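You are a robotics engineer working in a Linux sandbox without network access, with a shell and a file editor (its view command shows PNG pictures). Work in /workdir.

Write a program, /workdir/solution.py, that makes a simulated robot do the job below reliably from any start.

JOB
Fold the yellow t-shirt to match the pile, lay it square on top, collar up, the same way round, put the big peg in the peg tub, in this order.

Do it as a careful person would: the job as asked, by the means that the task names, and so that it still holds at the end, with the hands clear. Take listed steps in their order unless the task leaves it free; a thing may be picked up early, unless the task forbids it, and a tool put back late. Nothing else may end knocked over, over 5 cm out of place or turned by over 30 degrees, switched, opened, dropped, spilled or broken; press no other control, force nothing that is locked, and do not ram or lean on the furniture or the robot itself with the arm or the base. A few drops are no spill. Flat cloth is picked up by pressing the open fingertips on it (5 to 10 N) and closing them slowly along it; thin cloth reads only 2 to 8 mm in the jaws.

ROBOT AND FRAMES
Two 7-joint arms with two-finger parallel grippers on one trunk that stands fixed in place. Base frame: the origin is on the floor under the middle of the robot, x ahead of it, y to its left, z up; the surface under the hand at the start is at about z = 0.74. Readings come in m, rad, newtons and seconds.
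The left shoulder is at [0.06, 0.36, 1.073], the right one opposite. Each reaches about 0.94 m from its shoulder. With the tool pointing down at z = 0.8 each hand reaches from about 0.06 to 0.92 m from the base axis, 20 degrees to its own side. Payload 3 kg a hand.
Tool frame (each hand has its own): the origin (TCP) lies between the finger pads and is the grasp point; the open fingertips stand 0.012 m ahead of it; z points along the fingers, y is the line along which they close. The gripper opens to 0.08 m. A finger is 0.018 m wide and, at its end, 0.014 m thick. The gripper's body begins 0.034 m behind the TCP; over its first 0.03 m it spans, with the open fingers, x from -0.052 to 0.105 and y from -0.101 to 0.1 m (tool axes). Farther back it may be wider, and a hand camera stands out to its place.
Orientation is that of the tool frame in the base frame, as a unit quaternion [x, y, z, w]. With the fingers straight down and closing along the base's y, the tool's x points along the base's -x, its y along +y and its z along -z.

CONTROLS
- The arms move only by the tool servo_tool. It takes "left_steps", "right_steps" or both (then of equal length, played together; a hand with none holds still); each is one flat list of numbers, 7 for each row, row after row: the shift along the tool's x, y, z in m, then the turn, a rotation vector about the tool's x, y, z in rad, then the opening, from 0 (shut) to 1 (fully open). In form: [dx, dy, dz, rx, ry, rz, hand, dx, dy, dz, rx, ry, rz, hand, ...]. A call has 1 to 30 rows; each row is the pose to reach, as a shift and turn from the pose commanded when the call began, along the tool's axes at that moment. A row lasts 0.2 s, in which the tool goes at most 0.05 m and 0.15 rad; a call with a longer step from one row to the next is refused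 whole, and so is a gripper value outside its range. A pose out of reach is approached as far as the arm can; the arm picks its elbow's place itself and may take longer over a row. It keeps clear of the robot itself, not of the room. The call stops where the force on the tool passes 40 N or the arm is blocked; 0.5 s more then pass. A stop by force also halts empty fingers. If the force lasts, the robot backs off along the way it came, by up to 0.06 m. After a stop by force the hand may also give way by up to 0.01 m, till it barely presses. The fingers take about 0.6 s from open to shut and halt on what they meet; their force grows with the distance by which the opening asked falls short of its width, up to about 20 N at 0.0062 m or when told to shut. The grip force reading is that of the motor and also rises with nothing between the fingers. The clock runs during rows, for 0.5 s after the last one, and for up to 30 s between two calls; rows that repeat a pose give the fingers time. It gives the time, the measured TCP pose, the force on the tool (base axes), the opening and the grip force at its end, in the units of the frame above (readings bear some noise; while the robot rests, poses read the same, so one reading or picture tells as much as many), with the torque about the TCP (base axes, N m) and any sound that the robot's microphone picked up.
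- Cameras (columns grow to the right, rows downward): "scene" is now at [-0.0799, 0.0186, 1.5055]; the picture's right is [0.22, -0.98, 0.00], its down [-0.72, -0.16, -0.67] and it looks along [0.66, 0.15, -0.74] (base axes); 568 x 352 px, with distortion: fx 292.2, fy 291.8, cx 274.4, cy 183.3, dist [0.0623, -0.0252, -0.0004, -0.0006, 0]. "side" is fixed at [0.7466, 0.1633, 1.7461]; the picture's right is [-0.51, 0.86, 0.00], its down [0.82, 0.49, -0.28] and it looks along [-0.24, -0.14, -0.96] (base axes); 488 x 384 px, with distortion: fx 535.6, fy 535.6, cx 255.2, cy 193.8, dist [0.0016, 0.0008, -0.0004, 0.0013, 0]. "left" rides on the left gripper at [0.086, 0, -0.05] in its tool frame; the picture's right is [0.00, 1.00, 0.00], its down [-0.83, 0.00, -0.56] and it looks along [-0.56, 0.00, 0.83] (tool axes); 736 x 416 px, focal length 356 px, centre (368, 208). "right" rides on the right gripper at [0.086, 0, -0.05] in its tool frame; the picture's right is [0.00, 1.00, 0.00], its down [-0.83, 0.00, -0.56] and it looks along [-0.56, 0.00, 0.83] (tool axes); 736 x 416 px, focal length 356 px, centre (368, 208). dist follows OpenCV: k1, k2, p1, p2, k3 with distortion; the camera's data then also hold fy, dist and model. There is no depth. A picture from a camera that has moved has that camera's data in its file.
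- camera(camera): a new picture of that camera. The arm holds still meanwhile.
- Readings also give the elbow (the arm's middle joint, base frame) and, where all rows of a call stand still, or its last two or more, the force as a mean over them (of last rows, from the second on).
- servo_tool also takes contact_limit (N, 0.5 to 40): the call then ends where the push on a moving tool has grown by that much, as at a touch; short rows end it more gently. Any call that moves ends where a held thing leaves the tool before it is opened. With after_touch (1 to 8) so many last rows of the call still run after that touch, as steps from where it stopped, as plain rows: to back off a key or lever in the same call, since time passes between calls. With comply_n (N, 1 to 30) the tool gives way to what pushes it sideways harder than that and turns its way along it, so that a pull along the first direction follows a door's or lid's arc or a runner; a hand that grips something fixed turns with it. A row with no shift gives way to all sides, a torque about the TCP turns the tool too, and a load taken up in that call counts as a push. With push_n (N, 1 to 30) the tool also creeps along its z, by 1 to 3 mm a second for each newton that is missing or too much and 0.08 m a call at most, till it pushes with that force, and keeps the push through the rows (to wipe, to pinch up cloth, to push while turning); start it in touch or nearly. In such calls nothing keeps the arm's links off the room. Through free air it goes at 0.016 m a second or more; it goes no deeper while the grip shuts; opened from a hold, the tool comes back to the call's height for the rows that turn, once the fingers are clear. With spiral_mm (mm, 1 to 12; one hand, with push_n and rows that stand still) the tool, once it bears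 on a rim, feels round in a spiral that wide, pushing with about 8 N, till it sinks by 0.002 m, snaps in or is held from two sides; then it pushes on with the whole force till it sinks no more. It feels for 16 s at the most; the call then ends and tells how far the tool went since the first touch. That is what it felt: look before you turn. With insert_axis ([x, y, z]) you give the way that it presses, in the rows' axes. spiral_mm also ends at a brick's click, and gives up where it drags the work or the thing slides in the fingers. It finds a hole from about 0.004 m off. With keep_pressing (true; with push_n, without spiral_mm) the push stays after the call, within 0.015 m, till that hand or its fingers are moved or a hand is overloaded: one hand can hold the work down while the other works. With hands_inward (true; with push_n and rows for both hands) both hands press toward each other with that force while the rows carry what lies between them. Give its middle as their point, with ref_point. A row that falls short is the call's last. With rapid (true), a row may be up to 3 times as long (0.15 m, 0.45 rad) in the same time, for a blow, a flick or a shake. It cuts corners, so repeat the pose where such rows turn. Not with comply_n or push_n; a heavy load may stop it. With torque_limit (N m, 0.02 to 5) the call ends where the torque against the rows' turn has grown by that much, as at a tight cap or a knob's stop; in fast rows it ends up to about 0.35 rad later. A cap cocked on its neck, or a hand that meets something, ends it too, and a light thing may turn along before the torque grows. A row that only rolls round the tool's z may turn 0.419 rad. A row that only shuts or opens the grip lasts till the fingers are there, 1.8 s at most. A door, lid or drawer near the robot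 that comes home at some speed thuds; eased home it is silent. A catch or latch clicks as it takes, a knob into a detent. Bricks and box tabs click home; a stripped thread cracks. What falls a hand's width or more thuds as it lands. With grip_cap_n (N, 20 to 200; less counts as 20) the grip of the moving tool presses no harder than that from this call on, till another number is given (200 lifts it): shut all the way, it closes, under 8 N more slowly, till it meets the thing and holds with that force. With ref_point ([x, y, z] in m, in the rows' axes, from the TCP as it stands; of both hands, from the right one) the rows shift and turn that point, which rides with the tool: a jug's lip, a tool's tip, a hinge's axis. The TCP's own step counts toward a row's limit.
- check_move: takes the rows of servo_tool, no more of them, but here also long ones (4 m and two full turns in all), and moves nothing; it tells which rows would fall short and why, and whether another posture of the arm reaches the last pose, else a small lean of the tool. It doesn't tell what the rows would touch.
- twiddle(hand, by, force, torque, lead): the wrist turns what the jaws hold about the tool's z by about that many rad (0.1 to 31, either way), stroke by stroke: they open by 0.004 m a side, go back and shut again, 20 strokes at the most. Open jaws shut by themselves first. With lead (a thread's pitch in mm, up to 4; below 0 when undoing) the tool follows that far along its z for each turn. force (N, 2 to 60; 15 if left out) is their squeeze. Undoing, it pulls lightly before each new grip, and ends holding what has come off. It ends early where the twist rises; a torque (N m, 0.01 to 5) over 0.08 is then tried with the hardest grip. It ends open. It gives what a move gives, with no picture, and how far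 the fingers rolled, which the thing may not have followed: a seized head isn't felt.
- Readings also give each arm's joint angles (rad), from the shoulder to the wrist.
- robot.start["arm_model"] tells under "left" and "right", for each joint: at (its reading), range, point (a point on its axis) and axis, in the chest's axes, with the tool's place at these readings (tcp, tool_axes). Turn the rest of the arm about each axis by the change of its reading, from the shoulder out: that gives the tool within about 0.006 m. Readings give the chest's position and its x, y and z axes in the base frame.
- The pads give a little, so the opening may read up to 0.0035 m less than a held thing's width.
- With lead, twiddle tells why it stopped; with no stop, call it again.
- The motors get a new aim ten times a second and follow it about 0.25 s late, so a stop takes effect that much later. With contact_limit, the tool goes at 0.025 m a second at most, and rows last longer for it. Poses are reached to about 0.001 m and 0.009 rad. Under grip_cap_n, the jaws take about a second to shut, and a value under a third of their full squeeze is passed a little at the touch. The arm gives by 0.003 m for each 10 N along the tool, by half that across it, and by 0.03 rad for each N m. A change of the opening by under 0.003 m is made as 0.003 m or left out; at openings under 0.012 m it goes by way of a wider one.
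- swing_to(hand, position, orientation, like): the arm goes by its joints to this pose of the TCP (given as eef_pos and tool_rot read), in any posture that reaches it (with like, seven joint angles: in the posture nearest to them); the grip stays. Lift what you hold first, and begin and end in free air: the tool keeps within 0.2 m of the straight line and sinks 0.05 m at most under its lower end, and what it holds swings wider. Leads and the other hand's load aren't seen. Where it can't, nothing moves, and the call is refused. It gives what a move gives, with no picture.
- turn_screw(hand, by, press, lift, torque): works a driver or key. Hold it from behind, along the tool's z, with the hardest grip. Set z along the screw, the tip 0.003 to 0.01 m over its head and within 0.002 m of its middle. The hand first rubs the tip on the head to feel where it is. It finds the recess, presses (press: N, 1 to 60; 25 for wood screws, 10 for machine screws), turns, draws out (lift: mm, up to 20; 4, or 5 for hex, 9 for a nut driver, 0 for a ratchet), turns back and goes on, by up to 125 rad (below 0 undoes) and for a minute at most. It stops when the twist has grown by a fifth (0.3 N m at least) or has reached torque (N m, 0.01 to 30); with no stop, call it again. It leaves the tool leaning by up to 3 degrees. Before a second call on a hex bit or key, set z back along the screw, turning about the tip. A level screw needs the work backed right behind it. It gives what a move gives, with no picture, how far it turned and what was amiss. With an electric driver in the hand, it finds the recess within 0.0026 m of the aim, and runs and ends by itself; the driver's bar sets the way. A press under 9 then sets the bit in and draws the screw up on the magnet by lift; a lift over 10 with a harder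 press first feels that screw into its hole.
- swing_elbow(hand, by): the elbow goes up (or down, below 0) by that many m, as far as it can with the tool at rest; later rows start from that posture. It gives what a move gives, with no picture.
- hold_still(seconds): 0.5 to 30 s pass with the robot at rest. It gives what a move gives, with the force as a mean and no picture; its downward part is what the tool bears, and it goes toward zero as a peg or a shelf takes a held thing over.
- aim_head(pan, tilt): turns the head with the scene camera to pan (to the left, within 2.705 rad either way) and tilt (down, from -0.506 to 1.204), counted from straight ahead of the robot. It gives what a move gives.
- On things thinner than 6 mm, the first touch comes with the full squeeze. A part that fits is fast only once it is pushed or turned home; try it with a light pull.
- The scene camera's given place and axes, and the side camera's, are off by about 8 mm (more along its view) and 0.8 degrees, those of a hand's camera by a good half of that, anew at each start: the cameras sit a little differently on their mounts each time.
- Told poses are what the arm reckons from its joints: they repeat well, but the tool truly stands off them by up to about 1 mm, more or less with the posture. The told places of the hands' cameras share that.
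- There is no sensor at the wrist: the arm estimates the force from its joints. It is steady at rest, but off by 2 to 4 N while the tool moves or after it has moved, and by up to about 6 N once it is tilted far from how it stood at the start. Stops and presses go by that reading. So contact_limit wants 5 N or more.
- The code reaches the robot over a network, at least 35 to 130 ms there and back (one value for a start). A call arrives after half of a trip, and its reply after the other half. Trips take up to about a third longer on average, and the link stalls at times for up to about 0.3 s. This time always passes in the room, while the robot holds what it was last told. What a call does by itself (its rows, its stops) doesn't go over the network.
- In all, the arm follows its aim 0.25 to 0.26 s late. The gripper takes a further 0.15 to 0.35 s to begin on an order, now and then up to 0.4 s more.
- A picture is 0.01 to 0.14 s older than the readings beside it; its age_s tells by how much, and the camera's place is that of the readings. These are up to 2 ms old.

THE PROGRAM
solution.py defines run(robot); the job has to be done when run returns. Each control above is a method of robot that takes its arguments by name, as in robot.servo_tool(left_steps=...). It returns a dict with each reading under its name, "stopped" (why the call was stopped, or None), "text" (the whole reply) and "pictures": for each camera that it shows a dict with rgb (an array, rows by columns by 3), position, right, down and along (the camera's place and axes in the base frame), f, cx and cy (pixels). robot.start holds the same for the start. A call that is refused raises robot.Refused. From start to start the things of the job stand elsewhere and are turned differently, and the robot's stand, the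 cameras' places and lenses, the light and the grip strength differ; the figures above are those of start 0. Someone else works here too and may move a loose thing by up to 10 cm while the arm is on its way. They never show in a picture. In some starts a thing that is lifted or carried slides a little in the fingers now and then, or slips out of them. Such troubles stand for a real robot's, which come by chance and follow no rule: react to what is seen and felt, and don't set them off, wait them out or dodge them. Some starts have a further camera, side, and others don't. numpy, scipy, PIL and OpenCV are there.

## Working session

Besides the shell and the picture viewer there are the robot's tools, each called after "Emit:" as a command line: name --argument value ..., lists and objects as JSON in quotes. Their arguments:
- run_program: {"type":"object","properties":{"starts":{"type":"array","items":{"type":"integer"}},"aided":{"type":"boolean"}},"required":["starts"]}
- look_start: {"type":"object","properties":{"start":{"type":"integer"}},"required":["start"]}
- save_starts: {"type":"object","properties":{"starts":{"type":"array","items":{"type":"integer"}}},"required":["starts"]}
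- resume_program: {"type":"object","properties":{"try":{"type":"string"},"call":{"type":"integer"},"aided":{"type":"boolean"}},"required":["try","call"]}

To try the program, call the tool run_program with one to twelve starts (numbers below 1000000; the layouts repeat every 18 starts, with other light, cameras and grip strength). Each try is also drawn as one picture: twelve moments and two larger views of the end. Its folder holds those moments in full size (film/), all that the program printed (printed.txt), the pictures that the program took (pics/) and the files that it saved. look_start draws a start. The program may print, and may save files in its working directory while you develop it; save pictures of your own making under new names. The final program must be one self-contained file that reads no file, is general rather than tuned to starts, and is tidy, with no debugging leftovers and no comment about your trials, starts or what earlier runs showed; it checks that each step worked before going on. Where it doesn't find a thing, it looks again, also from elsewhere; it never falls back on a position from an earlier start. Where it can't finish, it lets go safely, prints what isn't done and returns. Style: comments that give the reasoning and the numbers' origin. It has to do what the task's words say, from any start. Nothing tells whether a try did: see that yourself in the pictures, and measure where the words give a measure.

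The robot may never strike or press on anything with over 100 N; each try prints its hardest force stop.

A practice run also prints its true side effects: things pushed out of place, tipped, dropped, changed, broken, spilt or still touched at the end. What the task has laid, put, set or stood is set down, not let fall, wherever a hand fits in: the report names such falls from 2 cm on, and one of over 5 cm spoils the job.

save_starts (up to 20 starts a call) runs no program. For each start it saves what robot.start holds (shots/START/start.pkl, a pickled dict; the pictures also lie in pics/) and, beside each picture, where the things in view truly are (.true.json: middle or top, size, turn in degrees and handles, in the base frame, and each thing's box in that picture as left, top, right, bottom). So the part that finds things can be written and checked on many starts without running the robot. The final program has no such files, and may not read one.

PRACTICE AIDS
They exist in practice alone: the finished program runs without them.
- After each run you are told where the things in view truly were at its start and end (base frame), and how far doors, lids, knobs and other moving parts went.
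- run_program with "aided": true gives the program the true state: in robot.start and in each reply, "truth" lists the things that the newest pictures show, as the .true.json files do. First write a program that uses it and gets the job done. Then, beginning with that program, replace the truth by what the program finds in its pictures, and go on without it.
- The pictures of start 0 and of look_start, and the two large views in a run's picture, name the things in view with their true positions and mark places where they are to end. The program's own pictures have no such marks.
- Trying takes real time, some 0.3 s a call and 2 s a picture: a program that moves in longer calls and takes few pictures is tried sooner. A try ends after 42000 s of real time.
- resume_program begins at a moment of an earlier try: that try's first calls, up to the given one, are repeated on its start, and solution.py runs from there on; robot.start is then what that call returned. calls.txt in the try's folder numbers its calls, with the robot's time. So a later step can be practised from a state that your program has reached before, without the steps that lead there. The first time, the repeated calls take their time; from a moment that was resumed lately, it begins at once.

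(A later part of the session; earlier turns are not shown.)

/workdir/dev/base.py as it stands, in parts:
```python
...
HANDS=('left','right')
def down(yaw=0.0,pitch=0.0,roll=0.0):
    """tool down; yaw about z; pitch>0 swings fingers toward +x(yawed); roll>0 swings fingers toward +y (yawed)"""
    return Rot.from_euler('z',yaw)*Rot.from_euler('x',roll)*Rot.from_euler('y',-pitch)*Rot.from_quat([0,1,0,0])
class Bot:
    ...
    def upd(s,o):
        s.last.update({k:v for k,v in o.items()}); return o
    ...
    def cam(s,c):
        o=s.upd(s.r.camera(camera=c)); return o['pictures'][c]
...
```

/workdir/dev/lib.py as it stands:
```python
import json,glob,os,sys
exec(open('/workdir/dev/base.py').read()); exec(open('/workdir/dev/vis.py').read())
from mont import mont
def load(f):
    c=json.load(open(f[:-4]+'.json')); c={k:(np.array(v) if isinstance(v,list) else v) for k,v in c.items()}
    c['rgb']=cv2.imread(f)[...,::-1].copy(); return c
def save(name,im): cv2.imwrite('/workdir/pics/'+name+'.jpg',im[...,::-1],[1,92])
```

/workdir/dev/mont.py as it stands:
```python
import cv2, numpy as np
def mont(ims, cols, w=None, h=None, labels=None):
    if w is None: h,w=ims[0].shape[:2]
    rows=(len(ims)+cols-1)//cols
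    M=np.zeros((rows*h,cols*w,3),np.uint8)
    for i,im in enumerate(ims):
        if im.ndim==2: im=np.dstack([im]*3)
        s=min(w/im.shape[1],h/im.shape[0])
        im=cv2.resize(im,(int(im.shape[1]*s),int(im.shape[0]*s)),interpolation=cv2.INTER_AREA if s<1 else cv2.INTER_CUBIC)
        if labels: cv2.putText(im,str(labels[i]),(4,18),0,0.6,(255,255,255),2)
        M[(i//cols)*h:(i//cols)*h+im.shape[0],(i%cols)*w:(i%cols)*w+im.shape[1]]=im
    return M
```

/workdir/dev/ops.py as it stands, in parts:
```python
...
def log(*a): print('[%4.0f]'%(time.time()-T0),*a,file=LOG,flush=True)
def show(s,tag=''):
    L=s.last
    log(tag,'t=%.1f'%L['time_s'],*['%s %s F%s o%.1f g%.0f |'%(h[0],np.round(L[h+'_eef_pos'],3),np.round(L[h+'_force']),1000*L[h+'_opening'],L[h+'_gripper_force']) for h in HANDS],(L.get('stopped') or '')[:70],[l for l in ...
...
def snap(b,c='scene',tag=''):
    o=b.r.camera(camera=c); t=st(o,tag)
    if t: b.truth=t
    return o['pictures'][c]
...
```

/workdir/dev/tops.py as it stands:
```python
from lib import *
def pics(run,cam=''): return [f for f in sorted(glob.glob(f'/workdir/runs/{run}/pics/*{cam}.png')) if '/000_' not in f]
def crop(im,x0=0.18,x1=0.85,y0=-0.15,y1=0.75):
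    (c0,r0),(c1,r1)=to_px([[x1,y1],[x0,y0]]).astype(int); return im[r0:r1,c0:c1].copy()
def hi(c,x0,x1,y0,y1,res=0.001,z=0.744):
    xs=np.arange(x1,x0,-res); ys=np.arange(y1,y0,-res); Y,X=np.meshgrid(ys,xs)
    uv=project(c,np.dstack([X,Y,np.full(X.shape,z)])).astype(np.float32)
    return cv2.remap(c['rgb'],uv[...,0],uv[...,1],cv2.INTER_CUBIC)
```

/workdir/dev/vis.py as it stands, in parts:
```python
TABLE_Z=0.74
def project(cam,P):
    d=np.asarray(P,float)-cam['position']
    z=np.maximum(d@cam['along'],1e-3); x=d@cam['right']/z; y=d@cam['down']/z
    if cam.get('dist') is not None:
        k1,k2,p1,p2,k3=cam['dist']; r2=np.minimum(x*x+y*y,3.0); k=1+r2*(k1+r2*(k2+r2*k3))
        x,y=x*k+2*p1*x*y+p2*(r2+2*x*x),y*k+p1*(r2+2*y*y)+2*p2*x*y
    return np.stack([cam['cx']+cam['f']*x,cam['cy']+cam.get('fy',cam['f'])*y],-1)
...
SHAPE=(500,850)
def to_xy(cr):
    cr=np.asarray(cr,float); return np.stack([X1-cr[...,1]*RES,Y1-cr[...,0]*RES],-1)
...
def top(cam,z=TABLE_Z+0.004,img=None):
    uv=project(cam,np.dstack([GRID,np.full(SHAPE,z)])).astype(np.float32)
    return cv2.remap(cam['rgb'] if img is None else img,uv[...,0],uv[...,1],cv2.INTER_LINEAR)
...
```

View /workdir/pics/a.jpg

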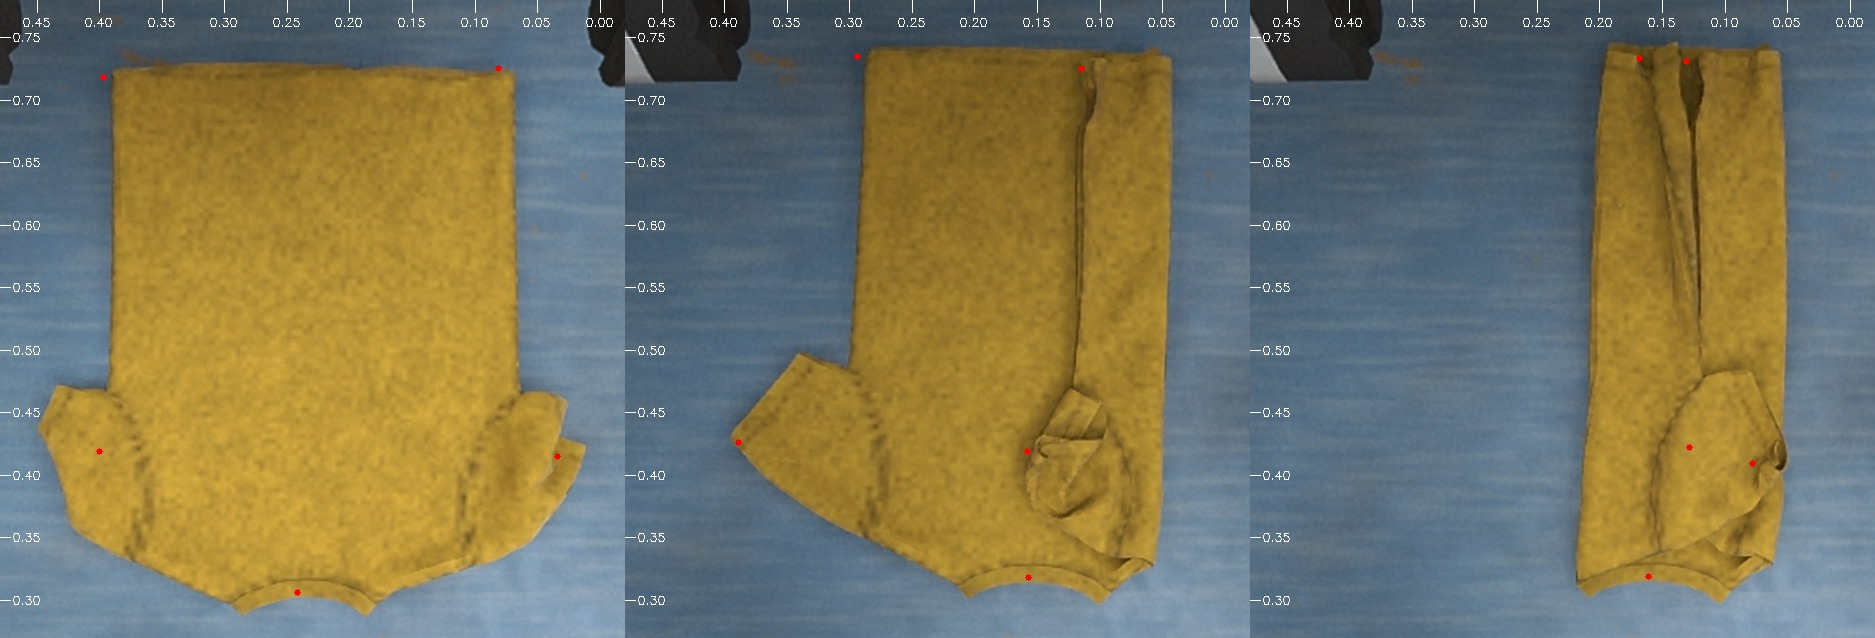

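```bash
cd /workdir/dev; cat > kin.py <<'EOF'
from scipy.optimize import least_squares
class Arm:
    def __init__(s,start,h):
        m=start['arm_model'][h]; s.at=np.array(m['at']); s.lim=np.array(m['range']); s.pt=np.array(m['point'])+start['chest position']
        s.ax=np.array(m['axis']); s.tcp=np.array(m['tcp'])+start['chest position']; s.R=np.array(m['tool_axes']).T
    def fk(s,q):
        R=np.eye(3); t=np.zeros(3); pts=[]
        for p,M in zip(s.pt,Rot.from_rotvec(s.ax*(q-s.at)[:,None]).as_matrix()):
            pts.append(R@p+t); t=t+R@(p-M@p); R=R@M
        return R@s.tcp+t,R@s.R,np.array(pts)
    def ik(s,p,R,swing=0.0):
        d=p-s.pt[0]; best=None
        def res(q):
            a,B,_=s.fk(q); return np.r_[a-p,0.3*Rot.from_matrix(B.T@R.as_matrix()).as_rotvec(),0.003*(q[2]-swing)]
        for q7 in (-2.3,0.7):
            q0=np.clip([np.arctan2(d[1],d[0])*s.ax[0][2],0.3,0,2,0,0.8,np.mean(s.lim[6])+q7+0.8],s.lim[:,0]+0.06,s.lim[:,1]-0.06)
            r=least_squares(res,q0,bounds=(s.lim[:,0]+0.05,s.lim[:,1]-0.05),max_nfev=60)
            if best is None or r.cost<best.cost: best=r
        return best.x,np.linalg.norm(best.fun[:6])
EOF
python3 -c "
from lib import *
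exec(open('kin.py').read())
s=pickle.load(open('../shots/10/start.pkl','rb'))
A={h:Arm(s,h) for h in HANDS}
print(A['right'].lim.T, A['right'].ax.round(1).T)
print(A['left'].fk(np.array([-2.391, -1.026, 2.426, 1.637, 0.88, 0.822, -0.414]))[0],A['right'].fk(np.array([1.189, 1.473, -0.056, 0.496, -0.243, 1.087, 1.358]))[0])
t=time.time()
for h,sg in (('left',1),('right',-1)):
  for p,y,pi in [((0.52,0.25,1.19),0,-0.45),((0.52,0.25,1.28),0,-0.45),((0.52,0.15,1.28),0,-0.45),((0.60,0.25,1.28),0,-0.45),((0.48,0.25,1.28),0,-0.3),((0.55,0.2,1.2),-1.57,-0.45),((0.55,0.3,1.2),1.57,-0.45),((0.45,0.3,1.2),-3.14,-0.45)]:
    q,e=A[h].ik(np.array(p)*[1,sg,1],down(y*sg,pi)); print(h,p,y,pi,q.round(2),round(e,4))
print(time.time()-t)
for i in range(18):
  s=pickle.load(open(f'../shots/{i}/start.pkl','rb')); T={}
  for f in glob.glob(f'../shots/{i}/pics/*.true.json'):
    j=json.load(open(f)); j=j['things'] if isinstance(j,dict) else j
    for t in j:
      if 'centre' in t and (t['name'] not in T or t['centre'][2]>T[t['name']]['centre'][2]): T[t['name']]=t
  p=T['folded yellow t-shirt']; c=np.array(p['centre'][:2]); a=np.radians(p['yaw']+90); fl=c+0.1*np.array([np.cos(a),np.sin(a)])+0.078*np.array([-np.sin(a),np.cos(a)])
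  print(i,'heap',T['yellow t-shirt']['centre'][:2],'pile',c,p['yaw'],'Lreach %.2f'%np.linalg.norm(fl-[0.06,0.36]),'peg',T['big peg']['centre'][:2],T['big peg']['yaw'],'tub',T['peg tub']['centre'][:2],list(s['pictures']))
"
```

```text
[[-2.86234 -1.72788 -2.86234  0.10472 -2.86234 -0.57596 -3.64774]
 [ 2.86234  1.72788  2.86234  3.03687  2.86234  3.12414  2.07694]] [[ 0.  -0.4 -0.  -0.5  0.7 -0.5  0. ]
 [ 0.   0.9 -0.   0.9  0.4  0.9  0. ]
 [ 1.   0.   1.  -0.  -0.5 -0.  -1. ]]
[0.72261126 0.27224959 0.75538491] [0.41615738 0.37567704 0.75651225]
left (0.52, 0.25, 1.19) 0 -0.45 [0.19 0.02 0.   1.69 0.09 1.87 0.2 ] 0.0
left (0.52, 0.25, 1.28) 0 -0.45 [0.19 0.08 0.   1.38 0.1  2.12 0.22] 0.0
left (0.52, 0.15, 1.28) 0 -0.45 [0.35 0.18 0.   1.25 0.18 2.12 0.41] 0.0
left (0.6, 0.25, 1.28) 0 -0.45 [ 0.16  0.45 -0.    0.85  0.09  2.29  0.21] 0.0
left (0.48, 0.25, 1.28) 0 -0.3 [ 0.22 -0.16  0.    1.67  0.07  1.92  0.24] 0.0
left (0.55, 0.2, 1.2) -1.57 -0.45 [ 0.47 -0.03  0.    1.78 -0.4   1.61 -1.07] 0.0
left (0.55, 0.3, 1.2) 1.57 -0.45 [-0.05 -0.22  0.    2.02  0.46  1.38  1.43] 0.0
left (0.45, 0.3, 1.2) -3.14 -0.45 [ 0.18 -0.79 -0.    2.59 -0.1   0.91 -2.92] 0.0
right (0.52, 0.25, 1.19) 0 -0.45 [0.19 0.02 0.   1.69 0.09 1.87 0.2 ] 0.0
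right (0.52, 0.25, 1.28) 0 -0.45 [0.19 0.08 0.   1.38 0.1  2.12 0.22] 0.0
right (0.52, 0.15, 1.28) 0 -0.45 [0.35 0.18 0.   1.25 0.18 2.12 0.41] 0.0
right (0.6, 0.25, 1.28) 0 -0.45 [ 0.16  0.45 -0.    0.85  0.09  2.29  0.21] 0.0
right (0.48, 0.25, 1.28) 0 -0.3 [ 0.22 -0.16  0.    1.67  0.07  1.92  0.23] 0.0
right (0.55, 0.2, 1.2) -1.57 -0.45 [ 0.47 -0.03  0.    1.78 -0.4   1.61 -1.07] 0.0
right (0.55, 0.3, 1.2) 1.57 -0.45 [-0.05 -0.22  0.    2.02  0.46  1.38  1.43] 0.0
right (0.45, 0.3, 1.2) -3.14 -0.45 [ 0.18 -0.79 -0.    2.59 -0.1   0.91 -2.92] 0.0
0.38382935523986816
0 heap [0.519, 0.344] pile [ 0.41  -0.269] -92.0 Lreach 0.72 peg [0.694, -0.053] -11.0 tub [0.65, -0.256] ['scene', 'right', 'left', 'side']
1 heap [0.578, 0.22] pile [ 0.459 -0.298] -87.0 Lreach 0.76 peg [0.707, -0.155] -16.0 tub [0.68, -0.37] ['scene', 'right', 'left', 'side']
2 heap [0.553, 0.213] pile [ 0.467 -0.334] -84.0 Lreach 0.78 peg [0.589, -0.121] 52.0 tub [0.68, -0.42] ['scene', 'right', 'left', 'side']
3 heap [0.387, 0.136] pile [ 0.364 -0.337] -88.0 Lreach 0.73 peg [0.76, -0.246] -3.0 tub [0.58, -0.47] ['scene', 'right', 'left', 'side']
4 heap [0.474, 0.211] pile [ 0.46  -0.277] -85.0 Lreach 0.74 peg [0.657, -0.204] 100.0 tub [0.68, -0.42] ['scene', 'right', 'left', 'side']
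5 heap [0.539, 0.325] pile [ 0.52  -0.198] -88.0 Lreach 0.73 peg [0.831, -0.209] 159.0 tub [0.73, -0.32] ['scene', 'right', 'left', 'side']Traceback (most recent call last):
  File "<string>", line 20, in <module>
    print(i,'heap',T['yellow t-shirt']['centre'][:2],'pile',c,p['yaw'],'Lreach %.2f'%np.linalg.norm(fl-[0.06,0.36]),'peg',T['big peg']['centre'][:2],T['big peg']['yaw'],'tub',T['peg tub']['centre'][:2],list(s['pictures']))
                                                                                                                                                                               ~^^^^^^^^^^^
KeyError: 'peg tub'
```

```bash
cd /workdir/dev; python3 -c "
from lib import *
import re
for i in range(18):
  T={}
  for f in glob.glob(f'../shots/{i}/pics/*.true.json'):
    j=json.load(open(f)); j=j['things'] if isinstance(j,dict) else j
    for t in j:
      c=t.get('centre') or t.get('top')
      if (t['name'] not in T or c[2]>T[t['name']]['c'][2]): T[t['name']]=dict(t,c=c)
  s=pickle.load(open(f'../shots/{i}/start.pkl','rb'))
  p=T['folded yellow t-shirt']; c=np.array(p['centre'][:2]); a=np.radians(p['yaw']+90); fl=c+0.1*np.array([np.cos(a),np.sin(a)])+0.078*np.array([-np.sin(a),np.cos(a)])
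  g=lambda n:T[n]['c'][:2] if n in T else None
  print(i,'heap',g('yellow t-shirt'),'pile',c,p['yaw'],'Lr %.2f'%np.linalg.norm(fl-[0.06,0.36]),'peg',g('big peg'),T['big peg']['yaw'],'tub',g('peg tub'),np.round(s['left_eef_pos'],2),np.round(s['right_eef_pos'],2))
"
cd ..; cat > dev/e8.py <<'EOF'
def swing(b,h,p,R):
    q,e=b.arm[h].ik(np.array(p,float),R); t=b.last['time_s']
    b.upd(b.r.swing_to(hand=h,position=[float(v) for v in p],orientation=[float(v) for v in R.as_quat()],like=[float(v) for v in q]))
    b.show('swing %.1fs %s'%(b.last['time_s']-t,q.round(1)))
def run(robot):
    b=Bot(robot); b.arm={h:Arm(robot.start,h) for h in HANDS}
    for h in HANDS:
        s=SG[h]
        for p,yaw in (((0.52,0.30,1.27),0),((0.56,0.12,1.15),-np.pi/2),((0.56,0.25,1.22),-np.pi),((0.58,0.15,1.2),0)):
            swing(b,h,np.array(p)*[1,s,1],down(yaw*s,-0.45)); snap(b,h)
        swing(b,h,[0.42,0.45*s,1.05],down(0))
    log(b.last['text'])
EOF
cat dev/base.py dev/vis.py dev/kin.py dev/ops.py dev/e8.py > solution.py
```

```text
0 heap [0.519, 0.344] pile [ 0.41  -0.269] -92.0 Lr 0.72 peg [0.694, -0.053] -11.0 tub [0.65, -0.256] [0.46 0.28 1.  ] [ 0.62 -0.24  1.  ]
1 heap [0.578, 0.22] pile [ 0.459 -0.298] -87.0 Lr 0.76 peg [0.707, -0.155] -16.0 tub [0.68, -0.37] [0.6  0.19 1.09] [ 0.53 -0.23  1.03]
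2 heap [0.553, 0.213] pile [ 0.467 -0.334] -84.0 Lr 0.78 peg [0.589, -0.121] 52.0 tub [0.68, -0.42] [0.49 0.17 1.06] [ 0.63 -0.25  1.03]
3 heap [0.387, 0.136] pile [ 0.364 -0.337] -88.0 Lr 0.73 peg [0.76, -0.246] -3.0 tub [0.58, -0.47] [0.48 0.06 1.03] [ 0.49 -0.39  1.06]
4 heap [0.474, 0.211] pile [ 0.46  -0.277] -85.0 Lr 0.74 peg [0.657, -0.204] 100.0 tub [0.68, -0.42] [0.64 0.18 1.08] [ 0.5  -0.26  1.05]
5 heap [0.539, 0.325] pile [ 0.52  -0.198] -88.0 Lr 0.73 peg [0.831, -0.209] 159.0 tub [0.73, -0.32] [0.65 0.23 1.02] [ 0.56 -0.17  1.07]
6 heap [0.501, 0.388] pile [ 0.46  -0.225] -85.0 Lr 0.70 peg [0.761, 0.065] -83.0 tub [0.68, -0.27] [0.4  0.33 1.04] [ 0.41 -0.06  1.08]
7 heap [0.594, 0.213] pile [ 0.459 -0.281] -94.0 Lr 0.76 peg [0.65, -0.145] -138.0 tub [0.68, -0.37] [0.62 0.3  1.04] [ 0.48 -0.2   0.99]
8 heap [0.487, 0.113] pile [ 0.424 -0.367] -90.0 Lr 0.80 peg [0.595, -0.121] 50.0 tub [0.63, -0.47] [0.53 0.13 1.07] [ 0.55 -0.35  1.08]
9 heap [0.433, 0.315] pile [ 0.402 -0.166] -103.0 Lr 0.66 peg [0.616, -0.028] 124.0 tub [0.58, -0.37] [0.57 0.27 1.04] [ 0.63 -0.22  1.08]
10 heap [0.501, 0.436] pile [ 0.415 -0.152] -91.0 Lr 0.63 peg [0.619, -0.097] -74.0 tub [0.63, -0.22] [0.44 0.34 0.99] [ 0.53 -0.1   1.05]
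11 heap [0.56, 0.16] pile [ 0.403 -0.406] -88.0 Lr 0.81 peg [0.563, -0.169] -4.0 tub [0.63, -0.47] [0.5  0.17 1.07] [ 0.47 -0.35  1.05]
12 heap [0.428, 0.203] pile [ 0.37  -0.244] -87.0 Lr 0.66 peg [0.618, -0.071] 5.0 tub [0.58, -0.37] [0.54 0.23 1.03] [ 0.51 -0.23  1.06]
13 heap [0.473, 0.352] pile [ 0.399 -0.242] -88.0 Lr 0.68 peg [0.579, -0.128] -101.0 tub [0.63, -0.32] [0.57 0.25 1.02] [ 0.55 -0.18  1.  ]
14 heap [0.398, 0.307] pile [ 0.367 -0.24 ] -83.0 Lr 0.65 peg [0.676, 0.022] -56.0 tub [0.58, -0.27] [0.46 0.38 1.02] [ 0.6  -0.17  1.08]
15 heap [0.392, 0.218] pile [ 0.369 -0.32 ] -88.0 Lr 0.72 peg [0.593, -0.014] -164.0 tub [0.58, -0.37] [0.55 0.32 1.09] [ 0.6  -0.27  1.04]
16 heap [0.48, 0.267] pile [ 0.352 -0.332] -88.0 Lr 0.72 peg [0.697, -0.193] -121.0 tub [0.58, -0.37] [0.67 0.2  1.08] [ 0.45 -0.25  1.06]
17 heap [0.627, 0.283] pile [ 0.52  -0.155] -88.0 Lr 0.71 peg [0.811, -0.098] -65.0 tub [0.73, -0.32] [0.6  0.24 1.09] [ 0.58 -0.2   1.09]
```

Emit:
run_program --starts '[10,4,7,12,13,16]' --aided true

```text
start 10: the program ran to its end; ended at 33 s after 18 calls; force stops 0; side effects: none; picture: runs/015_start10/film.png
truly, at the start (base frame, m): yellow t-shirt middle [0.501, 0.436, 0.762], its own corners (two of the hem, then the upper outer ends) [[0.452, 0.409, 0.743], [0.504, 0.442, 0.742], [0.538, 0.377, 0.741], [0.448, 0.547, 0.742]], the middle of its top edge [0.544, 0.474, 0.742], 22% lying open; big peg middle [0.619, -0.097, 0.748], turned -74.0 degrees; peg tub top [0.63, -0.22, 0.744], turned -90.0 degrees; folded yellow t-shirt middle [0.415, -0.152, 0.771], turned -91.0 degrees; folded yellow t-shirt middle [0.413, -0.161, 0.75], turned -93.0 degrees; peg tub middle [0.63, -0.22, 0.765], turned -90.0 degrees
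truly, at the end (base frame, m): yellow t-shirt middle [0.501, 0.436, 0.762], its own corners (two of the hem, then the upper outer ends) [[0.452, 0.409, 0.743], [0.504, 0.442, 0.742], [0.538, 0.377, 0.741], [0.448, 0.547, 0.742]], the middle of its top edge [0.544, 0.474, 0.742], 22% lying open; big peg middle [0.619, -0.097, 0.748], turned -74.0 degrees; peg tub top [0.63, -0.22, 0.744], turned -90.0 degrees; folded yellow t-shirt middle [0.415, -0.152, 0.771], turned -91.0 degrees; folded yellow t-shirt middle [0.413, -0.161, 0.75], turned -93.0 degrees; peg tub middle [0.63, -0.22, 0.765], turned -90.0 degrees

start 4: the program ran to its end; ended at 33 s after 18 calls; force stops 0; side effects: none; picture: runs/015_start4/film.png
truly, at the start (base frame, m): yellow t-shirt middle [0.474, 0.211, 0.762], its own corners (two of the hem, then the upper outer ends) [[0.423, 0.189, 0.743], [0.479, 0.216, 0.742], [0.505, 0.147, 0.741], [0.435, 0.327, 0.742]], the middle of its top edge [0.522, 0.244, 0.742], 22% lying open; big peg middle [0.657, -0.204, 0.748], turned 100.0 degrees; peg tub top [0.68, -0.42, 0.744], turned -90.0 degrees; folded yellow t-shirt middle [0.46, -0.277, 0.771], turned -85.0 degrees; folded yellow t-shirt middle [0.462, -0.282, 0.75], turned -87.0 degrees; peg tub middle [0.68, -0.42, 0.765], turned -90.0 degrees
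truly, at the end (base frame, m): yellow t-shirt middle [0.474, 0.211, 0.762], its own corners (two of the hem, then the upper outer ends) [[0.423, 0.189, 0.743], [0.479, 0.216, 0.742], [0.505, 0.147, 0.741], [0.435, 0.327, 0.742]], the middle of its top edge [0.522, 0.244, 0.742], 22% lying open; big peg middle [0.657, -0.204, 0.748], turned 100.0 degrees; peg tub top [0.68, -0.42, 0.744], turned -90.0 degrees; folded yellow t-shirt middle [0.46, -0.277, 0.771], turned -85.0 degrees; folded yellow t-shirt middle [0.462, -0.282, 0.75], turned -87.0 degrees; peg tub middle [0.68, -0.42, 0.765], turned -90.0 degrees

start 7: the program ran to its end; ended at 33 s after 18 calls; force stops 0; side effects: none; picture: runs/015_start7/film.png
truly, at the start (base frame, m): yellow t-shirt middle [0.594, 0.213, 0.762], its own corners (two of the hem, then the upper outer ends) [[0.54, 0.199, 0.743], [0.599, 0.219, 0.742], [0.616, 0.147, 0.741], [0.57, 0.334, 0.742]], the middle of its top edge [0.645, 0.241, 0.742], 22% lying open; big peg middle [0.65, -0.145, 0.748], turned -138.0 degrees; peg tub top [0.68, -0.37, 0.744], turned -90.0 degrees; folded yellow t-shirt middle [0.459, -0.281, 0.771], turned -94.0 degrees; folded yellow t-shirt middle [0.457, -0.294, 0.75], turned -97.0 degrees; peg tub middle [0.68, -0.37, 0.765], turned -90.0 degrees
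truly, at the end (base frame, m): yellow t-shirt middle [0.594, 0.213, 0.762], its own corners (two of the hem, then the upper outer ends) [[0.54, 0.199, 0.743], [0.599, 0.219, 0.742], [0.616, 0.147, 0.741], [0.57, 0.334, 0.742]], the middle of its top edge [0.645, 0.241, 0.742], 22% lying open; big peg middle [0.65, -0.145, 0.748], turned -138.0 degrees; peg tub top [0.68, -0.37, 0.744], turned -90.0 degrees; folded yellow t-shirt middle [0.459, -0.281, 0.771], turned -94.0 degrees; folded yellow t-shirt middle [0.457, -0.294, 0.75], turned -97.0 degrees; peg tub middle [0.68, -0.37, 0.765], turned -90.0 degrees

start 12: the program ran to its end; ended at 33 s after 18 calls; force stops 0; side effects: none; picture: runs/015_start12/film.png
truly, at the start (base frame, m): yellow t-shirt middle [0.428, 0.203, 0.762], its own corners (two of the hem, then the upper outer ends) [[0.377, 0.181, 0.743], [0.433, 0.208, 0.742], [0.459, 0.139, 0.741], [0.389, 0.319, 0.742]], the middle of its top edge [0.476, 0.236, 0.742], 22% lying open; big peg middle [0.618, -0.071, 0.748], turned 5.0 degrees; peg tub top [0.58, -0.37, 0.744], turned -90.0 degrees; folded yellow t-shirt middle [0.37, -0.244, 0.771], turned -87.0 degrees; peg tub middle [0.58, -0.37, 0.765], turned -90.0 degrees; folded yellow t-shirt middle [0.37, -0.251, 0.75], turned -90.0 degrees
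truly, at the end (base frame, m): yellow t-shirt middle [0.428, 0.203, 0.762], its own corners (two of the hem, then the upper outer ends) [[0.377, 0.181, 0.743], [0.433, 0.208, 0.742], [0.459, 0.139, 0.741], [0.389, 0.319, 0.742]], the middle of its top edge [0.476, 0.236, 0.742], 22% lying open; big peg middle [0.618, -0.071, 0.748], turned 5.0 degrees; peg tub top [0.58, -0.37, 0.744], turned -90.0 degrees; peg tub middle [0.58, -0.37, 0.765], turned -90.0 degrees; folded yellow t-shirt middle [0.37, -0.244, 0.771], turned -87.0 degrees; folded yellow t-shirt middle [0.37, -0.251, 0.75], turned -90.0 degrees

start 13: the program ran to its end; ended at 34 s after 18 calls; force stops 0; side effects: none; picture: runs/015_start13/film.png
truly, at the start (base frame, m): yellow t-shirt middle [0.473, 0.352, 0.762], its own corners (two of the hem, then the upper outer ends) [[0.431, 0.315, 0.743], [0.475, 0.358, 0.742], [0.522, 0.302, 0.741], [0.397, 0.449, 0.742]], the middle of its top edge [0.506, 0.399, 0.742], 22% lying open; big peg middle [0.579, -0.128, 0.748], turned -101.0 degrees; peg tub top [0.63, -0.32, 0.744], turned -90.0 degrees; folded yellow t-shirt middle [0.399, -0.242, 0.771], turned -88.0 degrees; peg tub middle [0.63, -0.32, 0.765], turned -90.0 degrees; folded yellow t-shirt middle [0.398, -0.25, 0.75], turned -91.0 degrees
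truly, at the end (base frame, m): yellow t-shirt middle [0.473, 0.352, 0.762], its own corners (two of the hem, then the upper outer ends) [[0.431, 0.315, 0.743], [0.475, 0.358, 0.742], [0.522, 0.302, 0.741], [0.397, 0.449, 0.742]], the middle of its top edge [0.506, 0.399, 0.742], 22% lying open; big peg middle [0.579, -0.128, 0.748], turned -101.0 degrees; peg tub top [0.63, -0.32, 0.744], turned -90.0 degrees; folded yellow t-shirt middle [0.399, -0.242, 0.771], turned -88.0 degrees; folded yellow t-shirt middle [0.398, -0.25, 0.75], turned -91.0 degrees; peg tub middle [0.63, -0.32, 0.765], turned -90.0 degrees

start 16: the program ran to its end; ended at 34 s after 18 calls; force stops 0; side effects: none; picture: runs/015_start16/film.png
truly, at the start (base frame, m): yellow t-shirt middle [0.48, 0.267, 0.762], its own corners (two of the hem, then the upper outer ends) [[0.431, 0.239, 0.743], [0.483, 0.273, 0.742], [0.518, 0.208, 0.741], [0.426, 0.378, 0.742]], the middle of its top edge [0.522, 0.306, 0.742], 22% lying open; big peg middle [0.697, -0.193, 0.748], turned -121.0 degrees; peg tub top [0.58, -0.37, 0.744], turned -90.0 degrees; folded yellow t-shirt middle [0.352, -0.332, 0.771], turned -88.0 degrees; folded yellow t-shirt middle [0.351, -0.339, 0.75], turned -90.0 degrees; peg tub middle [0.58, -0.37, 0.765], turned -90.0 degrees
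truly, at the end (base frame, m): yellow t-shirt middle [0.48, 0.267, 0.762], its own corners (two of the hem, then the upper outer ends) [[0.431, 0.239, 0.743], [0.483, 0.273, 0.742], [0.518, 0.208, 0.741], [0.426, 0.378, 0.742]], the middle of its top edge [0.522, 0.306, 0.742], 22% lying open; big peg middle [0.697, -0.193, 0.748], turned -121.0 degrees; peg tub top [0.58, -0.37, 0.744], turned -90.0 degrees; folded yellow t-shirt middle [0.352, -0.332, 0.771], turned -88.0 degrees; folded yellow t-shirt middle [0.351, -0.339, 0.75], turned -90.0 degrees; peg tub middle [0.58, -0.37, 0.765], turned -90.0 degrees
```

```bash
cd /workdir/dev; grep swing ../runs/015_start10/log.txt | cut -c1-110; python3 -c "
from tops import *
fs=pics('015_start10')
ims=[crop(top(load(f),0.74),0.15,1.1,-0.7,0.9) for f in fs]
save('a',mont(ims,4,480,285))
"
```

```text
[   2] swing 2.8s [0.1 0.  0.  1.5 0.1 2.1 0.1] t=2.8 l [0.52 0.3  1.27] F[-2. -1. -2.] o80.0 g0 | r [ 0.525 -
[   4] swing 2.3s [ 0.6  0.1 -0.   1.7 -0.4  1.6 -0.9] t=5.1 l [0.56 0.12 1.15] F[-0. -2. -0.] o80.0 g0 | r [ 
[   6] swing 3.5s [ 0.2 -0.4 -0.   2.2 -0.1  0.9 -2.8] t=8.6 l [0.56 0.25 1.22] F[1. 0. 1.] o80.0 g0 | r [ 0.5
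[  10] swing 5.1s [ 0.3  0.3 -0.   1.3  0.2  2.   0.4] t=13.7 l [0.58 0.15 1.2 ] F[-2. -1.  0.] o80.0 g0 | r [
[  12] swing 3.1s [-0.2 -0.5  0.   2.6  0.   1.  -0.2] t=16.8 l [0.42  0.45  1.049] F[ 0. -1.  0.] o80.0 g0 | 
[  13] swing 2.3s [0.1 0.  0.  1.5 0.1 2.1 0.1] t=19.1 l [0.42 0.45 1.05] F[-1.  0.  1.] o80.0 g0 | r [ 0.52 -
[  16] swing 2.3s [ 0.6  0.1 -0.   1.7 -0.4  1.6 -0.9] t=21.4 l [0.42 0.45 1.05] F[-1. -0.  0.] o80.0 g0 | r [
[  18] swing 3.4s [ 0.2 -0.4 -0.   2.3 -0.1  0.9 -2.8] t=24.8 l [0.42 0.45 1.05] F[0. 0. 0.] o80.0 g0 | r [ 0.
[  22] swing 5.2s [ 0.3  0.3 -0.   1.3  0.2  2.   0.4] t=30.0 l [0.42 0.45 1.05] F[ 0.  1. -1.] o80.0 g0 | r [
[  25] swing 3.1s [-0.2 -0.5  0.   2.6 -0.   1.  -0.2] t=33.1 l [0.42 0.45 1.05] F[-0.  0.  0.] o80.0 g0 | r [
```

View /workdir/pics/a.jpg

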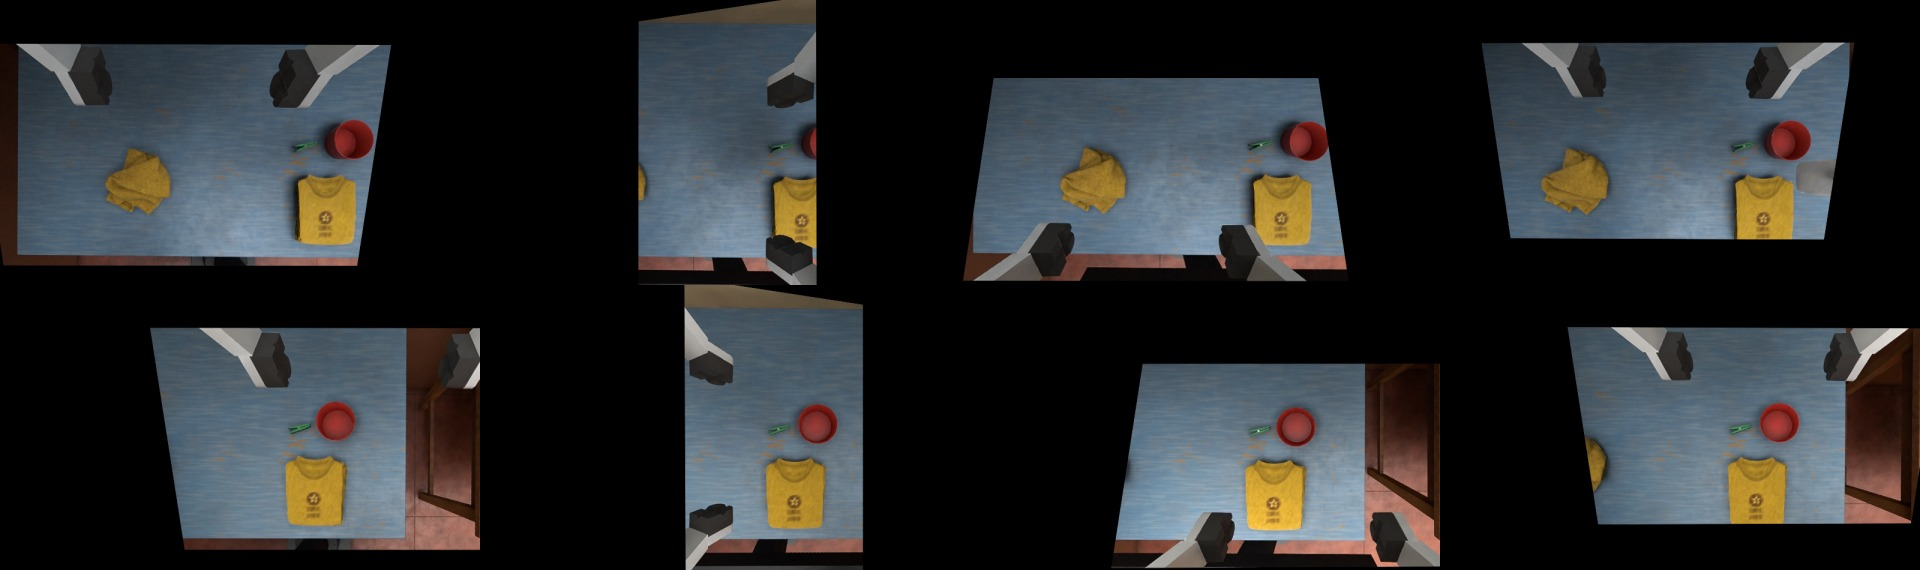

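```bash
cd /workdir/dev; cat > cal.py <<'EOF'
from scipy.optimize import least_squares
def remount(cam,x):
    """the camera as it truly sits: x = shift and turn in its own axes"""
    A=np.array([cam['right'],cam['down'],cam['along']]); B=Rot.from_rotvec(x[3:]).as_matrix().T@A
    return dict(cam,position=np.array(cam['position'])+x[:3]@A,right=B[0],down=B[1],along=B[2])
def on_plane(cam,uv,z=TABLE_Z):
    d=(uv[...,:1]-cam['cx'])/cam['f']*cam['right']+(uv[...,1:]-cam['cy'])/cam['f']*cam['down']+cam['along']
    return (cam['position']+d*(z-cam['position'][2])/d[...,2:])[...,:2]
def grain(cam):
    im=top(cam,TABLE_Z).astype(np.float32)+4; g=np.log(im[...,0]+0.5*im[...,1])
    s=cv2.medianBlur(im.astype(np.uint8),15).astype(np.float32); ratio=s[...,2]/s[...,0]
    ok=(ratio>0.88)&(s.sum(2)>100)
    rough=np.abs(cv2.GaussianBlur(g,(0,0),1)-cv2.GaussianBlur(g,(0,0),5))
    ok=cv2.erode((ok&(rough<0.3)).astype(np.uint8),np.ones((13,13),np.uint8))
    return (cv2.GaussianBlur(g,(0,0),0.9)-cv2.GaussianBlur(g,(0,0),4))*ok,ok
def matches(ga,gb,n=20,reach=14):
    (a,oa),(b,ob)=ga,gb; out=[]; m=n+reach
    for r in range(m,SHAPE[0]-m,n):
        for c in range(m,SHAPE[1]-m,n):
            if min(oa[r-n:r+n+1,c-n:c+n+1].mean(),ob[r-n:r+n+1,c-n:c+n+1].mean())<0.9: continue
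            S=cv2.matchTemplate(b[r-m:r+m+1,c-m:c+m+1],a[r-n:r+n+1,c-n:c+n+1],cv2.TM_CCOEFF_NORMED)
            i,j=np.unravel_index(S.argmax(),S.shape)
            if S[i,j]<0.6 or min(i,j)<1 or max(i,j)>=2*reach: continue
            h=np.array([2*S[i,j]-S[i,j-1]-S[i,j+1],2*S[i,j]-S[i-1,j]-S[i+1,j]])+1e-6
            d=np.array([S[i,j+1]-S[i,j-1],S[i+1,j]-S[i-1,j]])/(2*h)+[j-reach,i-reach]
            out.append(np.r_[to_xy([c,r]),to_xy(d+[c,r]),np.sqrt(h[::-1])])
    return np.array(out).reshape(-1,6)
def calibrate(cams,verbose=False):
    G=[grain(c) for c in cams]; M=[]
    for i in range(len(cams)):
        for j in range(i):
            m=matches(G[i],G[j]); z=np.full((len(m),1),TABLE_Z)
            M.append((i,j,project(cams[i],np.c_[m[:,:2],z]),project(cams[j],np.c_[m[:,2:4],z]),m[:,4:]))
    def res(x):
        C=[remount(c,x) for c in cams]
        return np.concatenate([((on_plane(C[i],a)-on_plane(C[j],b))*w/0.0004).ravel() for i,j,a,b,w in M]+[x[:3]/0.005,x[3:]/0.008])
    r=least_squares(res,np.zeros(6),loss='soft_l1',x_scale=0.005)
    if verbose: print([len(m[2]) for m in M],'rms %.2f -> %.2f'%(np.median(np.abs(res(np.zeros(6)))),np.median(np.abs(r.fun))),(r.x*1000).round(1))
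    return r.x
EOF
python3 -c "
from tops import *
exec(open('cal.py').read())
for st in (10,4,7,12,13,16):
  T=json.load(open(glob.glob(f'../shots/{st}/pics/*scene.true.json')[0])); T=T['things'] if isinstance(T,dict) else T
  for f in glob.glob(f'../shots/{st}/pics/*.true.json'):
    j=json.load(open(f)); T+=j['things'] if isinstance(j,dict) else j
  tub=[t for t in T if t['name']=='peg tub'][0]; tub=np.array((tub.get('top') or tub['centre'])[:2])
  peg=np.array([t for t in T if t['name']=='big peg'][0]['centre'][:2])
  for h in HANDS:
    C=[load(f) for f in pics(f'015_start{st}',h)]
    t=time.time(); x=calibrate(C,1); x2=calibrate([C[0],C[2]],1); x3=calibrate([C[0],C[2],C[3]],1)
    P=np.array([[0.35,0.3*(1 if h=='left' else -1),0.74],[0.7,0.1*(1 if h=='left' else -1),0.74]])
    print('   ',st,h,*[((on_plane(remount(C[0],v),project(C[0],P))-P[:,:2])*1000).round(1).ravel() for v in (x,x2,x3)],round(time.time()-t,1))
"
```

```text
[116, 169, 94, 135, 109, 126] rms 4.32 -> 0.16 [ 5.8  4.4  2.8  2.3  1.1 -8.3]
[169] rms 7.76 -> 0.21 [ 6.3  4.7 -1.2  2.3  0.5 -1.4]
[169, 135, 126] rms 5.08 -> 0.19 [ 5.9  4.4  2.9  2.4  1.  -8.4]
    10 left [3.7 4.8 4.  8.7] [2.7 6.3 3.9 6.4] [3.7 4.8 4.  8.7] 1.4
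[60, 115, 49, 125, 74, 108] rms 1.87 -> 0.17 [ 3.6  2.2 -5.5  8.2 -3.6 -6.2]
[115] rms 3.46 -> 0.13 [  2.6   2.2 -20.5   7.9  -3.   -1.1]
[115, 125, 108] rms 1.42 -> 0.18 [ 3.7  2.5 -5.8  8.7 -3.7 -6.1]
    10 right [-5.   0.1 -3.8  3.1] [-9.9  0.5  1.   6.7] [-5.2  0.2 -3.7  3.2] 1.3
[89, 151, 72, 160, 97, 142] rms 1.36 -> 0.31 [ 6.4 -1.4 -6.  -7.5 -7.   4.3]
[151] rms 1.64 -> 0.14 [ 3.5 -1.4  6.4 -6.9 -4.4 -1.1]
[151, 160, 142] rms 1.51 -> 0.20 [ 5.1 -2.1 -6.6 -8.6 -5.9  4.3]
    4 left [ 1.5  3.1  4.8 -1.6] [5.1 0.8 2.3 2.3] [ 1.4  2.5  5.  -2.4] 1.4
[89, 118, 76, 137, 97, 113] rms 2.83 -> 0.20 [  3.9  -2.3  -2.    3.2 -10.6   4.2]
[118] rms 6.14 -> 0.19 [  4.3  -2.3  12.2   3.4 -10.5  -1.8]
[118, 137, 113] rms 2.36 -> 0.20 [  3.7  -2.9  -1.5   2.3 -10.6   3.7]
    4 right [-4.9 -1.5 -3.8 -3.8] [-0.3 -2.2 -8.5 -7. ] [-4.8 -1.8 -4.  -4.1] 1.3
[88, 170, 79, 177, 92, 151] rms 3.36 -> 0.19 [ 0.5 -2.5  3.3  1.1 -8.  -1.9]
[170] rms 6.35 -> 0.24 [ 0.6 -2.6  1.9  0.9 -7.9 -1.6]
[170, 177, 151] rms 3.97 -> 0.14 [ 0.5 -2.5  4.2  1.2 -7.9 -2.6]
    7 left [-2.  -4.6 -3.4 -3.6] [-2.4 -4.4 -3.1 -4. ] [-1.7 -4.7 -3.5 -3.2] 1.4
[87, 104, 73, 114, 93, 99] rms 2.59 -> 0.58 [-3.   1.4 -1.4 -3.   8.4 -5.3]
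[104] rms 4.38 -> 0.18 [-1.5  3.1  0.8 -0.1  6.6  0.8]
[104, 114, 99] rms 2.52 -> 0.18 [-1.2  3.   3.7 -0.1  6.3  0.4]
    7 right [2.8 0.9 3.1 4.4] [3.3 2.5 3.5 2.9] [4.3 2.6 2.7 2. ] 1.2
[90, 172, 77, 184, 97, 164] rms 4.33 -> 0.18 [ -0.5   1.9   1.8  -2.5  -6.9 -13.4]
[172] rms 9.06 -> 0.19 [ 0.2  2.6  1.9 -1.7 -8.4 -2.5]
[172, 184, 164] rms 4.54 -> 0.17 [ -0.6   2.3   2.2  -1.8  -6.7 -14.1]
    12 left [ 4.  -7.2  6.5 -3.2] [ 4.3 -5.2  4.4 -4.9] [ 4.2 -7.4  6.4 -2.9] 1.5
[95, 119, 73, 135, 98, 111] rms 2.79 -> 0.19 [-1.6  2.5  5.8  0.3 -4.6  1.3]
[119] rms 5.62 -> 0.11 [-1.2  2.2  0.5 -0.6 -5.  -0.3]
[119, 135, 111] rms 3.10 -> 0.13 [-0.6  2.1  6.2 -0.5 -5.5  1.7]
    12 right [ 4.2 -4.   1.2 -6.7] [ 2.7 -4.1  2.3 -4.6] [ 4.4 -3.5  1.2 -6.6] 1.3
[121, 189, 107, 181, 119, 162] rms 3.52 -> 0.15 [ -2.3  -1.5   1.7 -10.   -3.2  -8.1]
[189] rms 5.61 -> 0.12 [-1.6 -0.5  3.8 -8.6 -4.5 -0.1]
[189, 181, 162] rms 3.74 -> 0.13 [-2.2 -0.9  1.2 -9.  -3.2 -8.2]
    13 left [ 5.4 -5.8  6.9 -3.6] [ 6.2 -4.3  4.9 -4.2] [ 5.2 -5.7  7.  -3.6] 1.5
[90, 139, 79, 158, 99, 130] rms 4.41 -> 0.25 [ 3.2 -2.3 -1.2  7.1  4.1  4.4]
[139] rms 7.80 -> 0.09 [ 3.5 -1.7  3.7  8.   4.   0.4]
[139, 158, 130] rms 4.72 -> 0.13 [ 3.8 -2.1  1.   7.4  3.3  6.2]
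    13 right [-7.1  6.5 -5.9  5.2] [-5.4  6.  -7.9  4.4] [-6.4  7.  -6.2  4.3] 1.3
[121, 187, 102, 189, 117, 167] rms 2.64 -> 0.13 [ 2.5  4.8 -1.   7.2  3.5  4.6]
[187] rms 2.04 -> 0.10 [ 2.4  4.9  1.8  7.7  3.9 -0.3]
[187, 189, 167] rms 2.23 -> 0.11 [ 2.7  5.  -1.5  7.6  3.3  4.7]
    16 left [-0.3  5.5 -0.9  4.3] [ 0.4  4.5 -0.8  6. ] [-0.5  5.6 -0.8  4.2] 1.5
[126, 139, 107, 147, 122, 129] rms 0.73 -> 0.13 [-1.7  1.2  6.4  4.1  1.7  1.6]
[139] rms 1.20 -> 0.10 [-1.4  1.4  7.1  4.3  1.6  0.6]
[139, 147, 129] rms 0.79 -> 0.11 [-1.3  1.3  6.9  4.2  1.3  2.3]
    16 right [ 0.7 -0.4 -2.7 -3.1] [ 1.  -0.5 -3.1 -3. ] [ 0.9 -0.2 -2.7 -3.2] 1.4
```

```bash
cd /workdir/dev; python3 -c "
from tops import *
import re
ims=[];lab=[]
for st in (0,1,2,3,5,6,9,10,11,14,15,17):
  fs=pics(f'007_start{st}','right'); c=load(fs[0]); L=open(f'../runs/007_start{st}/log.txt').read()
  t=eval(re.findall(r'T\s+(\[\[.*?\]\])',L)[1]); t=np.array(t)
  cx,cy=t[2,:2]
  im=hi(c,cx-0.2,cx+0.2,cy-0.1,cy+0.4,res=0.0012)
  for k,(x,y,z) in enumerate(t): cv2.putText(im,str(k),(int((cy+0.4-y)/0.0012)-4,int((cx+0.2-x)/0.0012)+4),0,0.5,(255,0,0),2)
  ims.append(im); lab.append(st)
save('a',mont(ims,4,labels=lab))
ims=[]
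for st in (0,1,2,3,5,6,9,10,11,14,15,17):
  fs=pics(f'007_start{st}','left'); c=load(fs[0]); 
  ims.append(hi(c,0.15,0.75,c['position'][1]-0.35,c['position'][1]+0.35,res=0.0017))
save('b',mont(ims,4,labels=lab))
"
```

```text
(no output)
```

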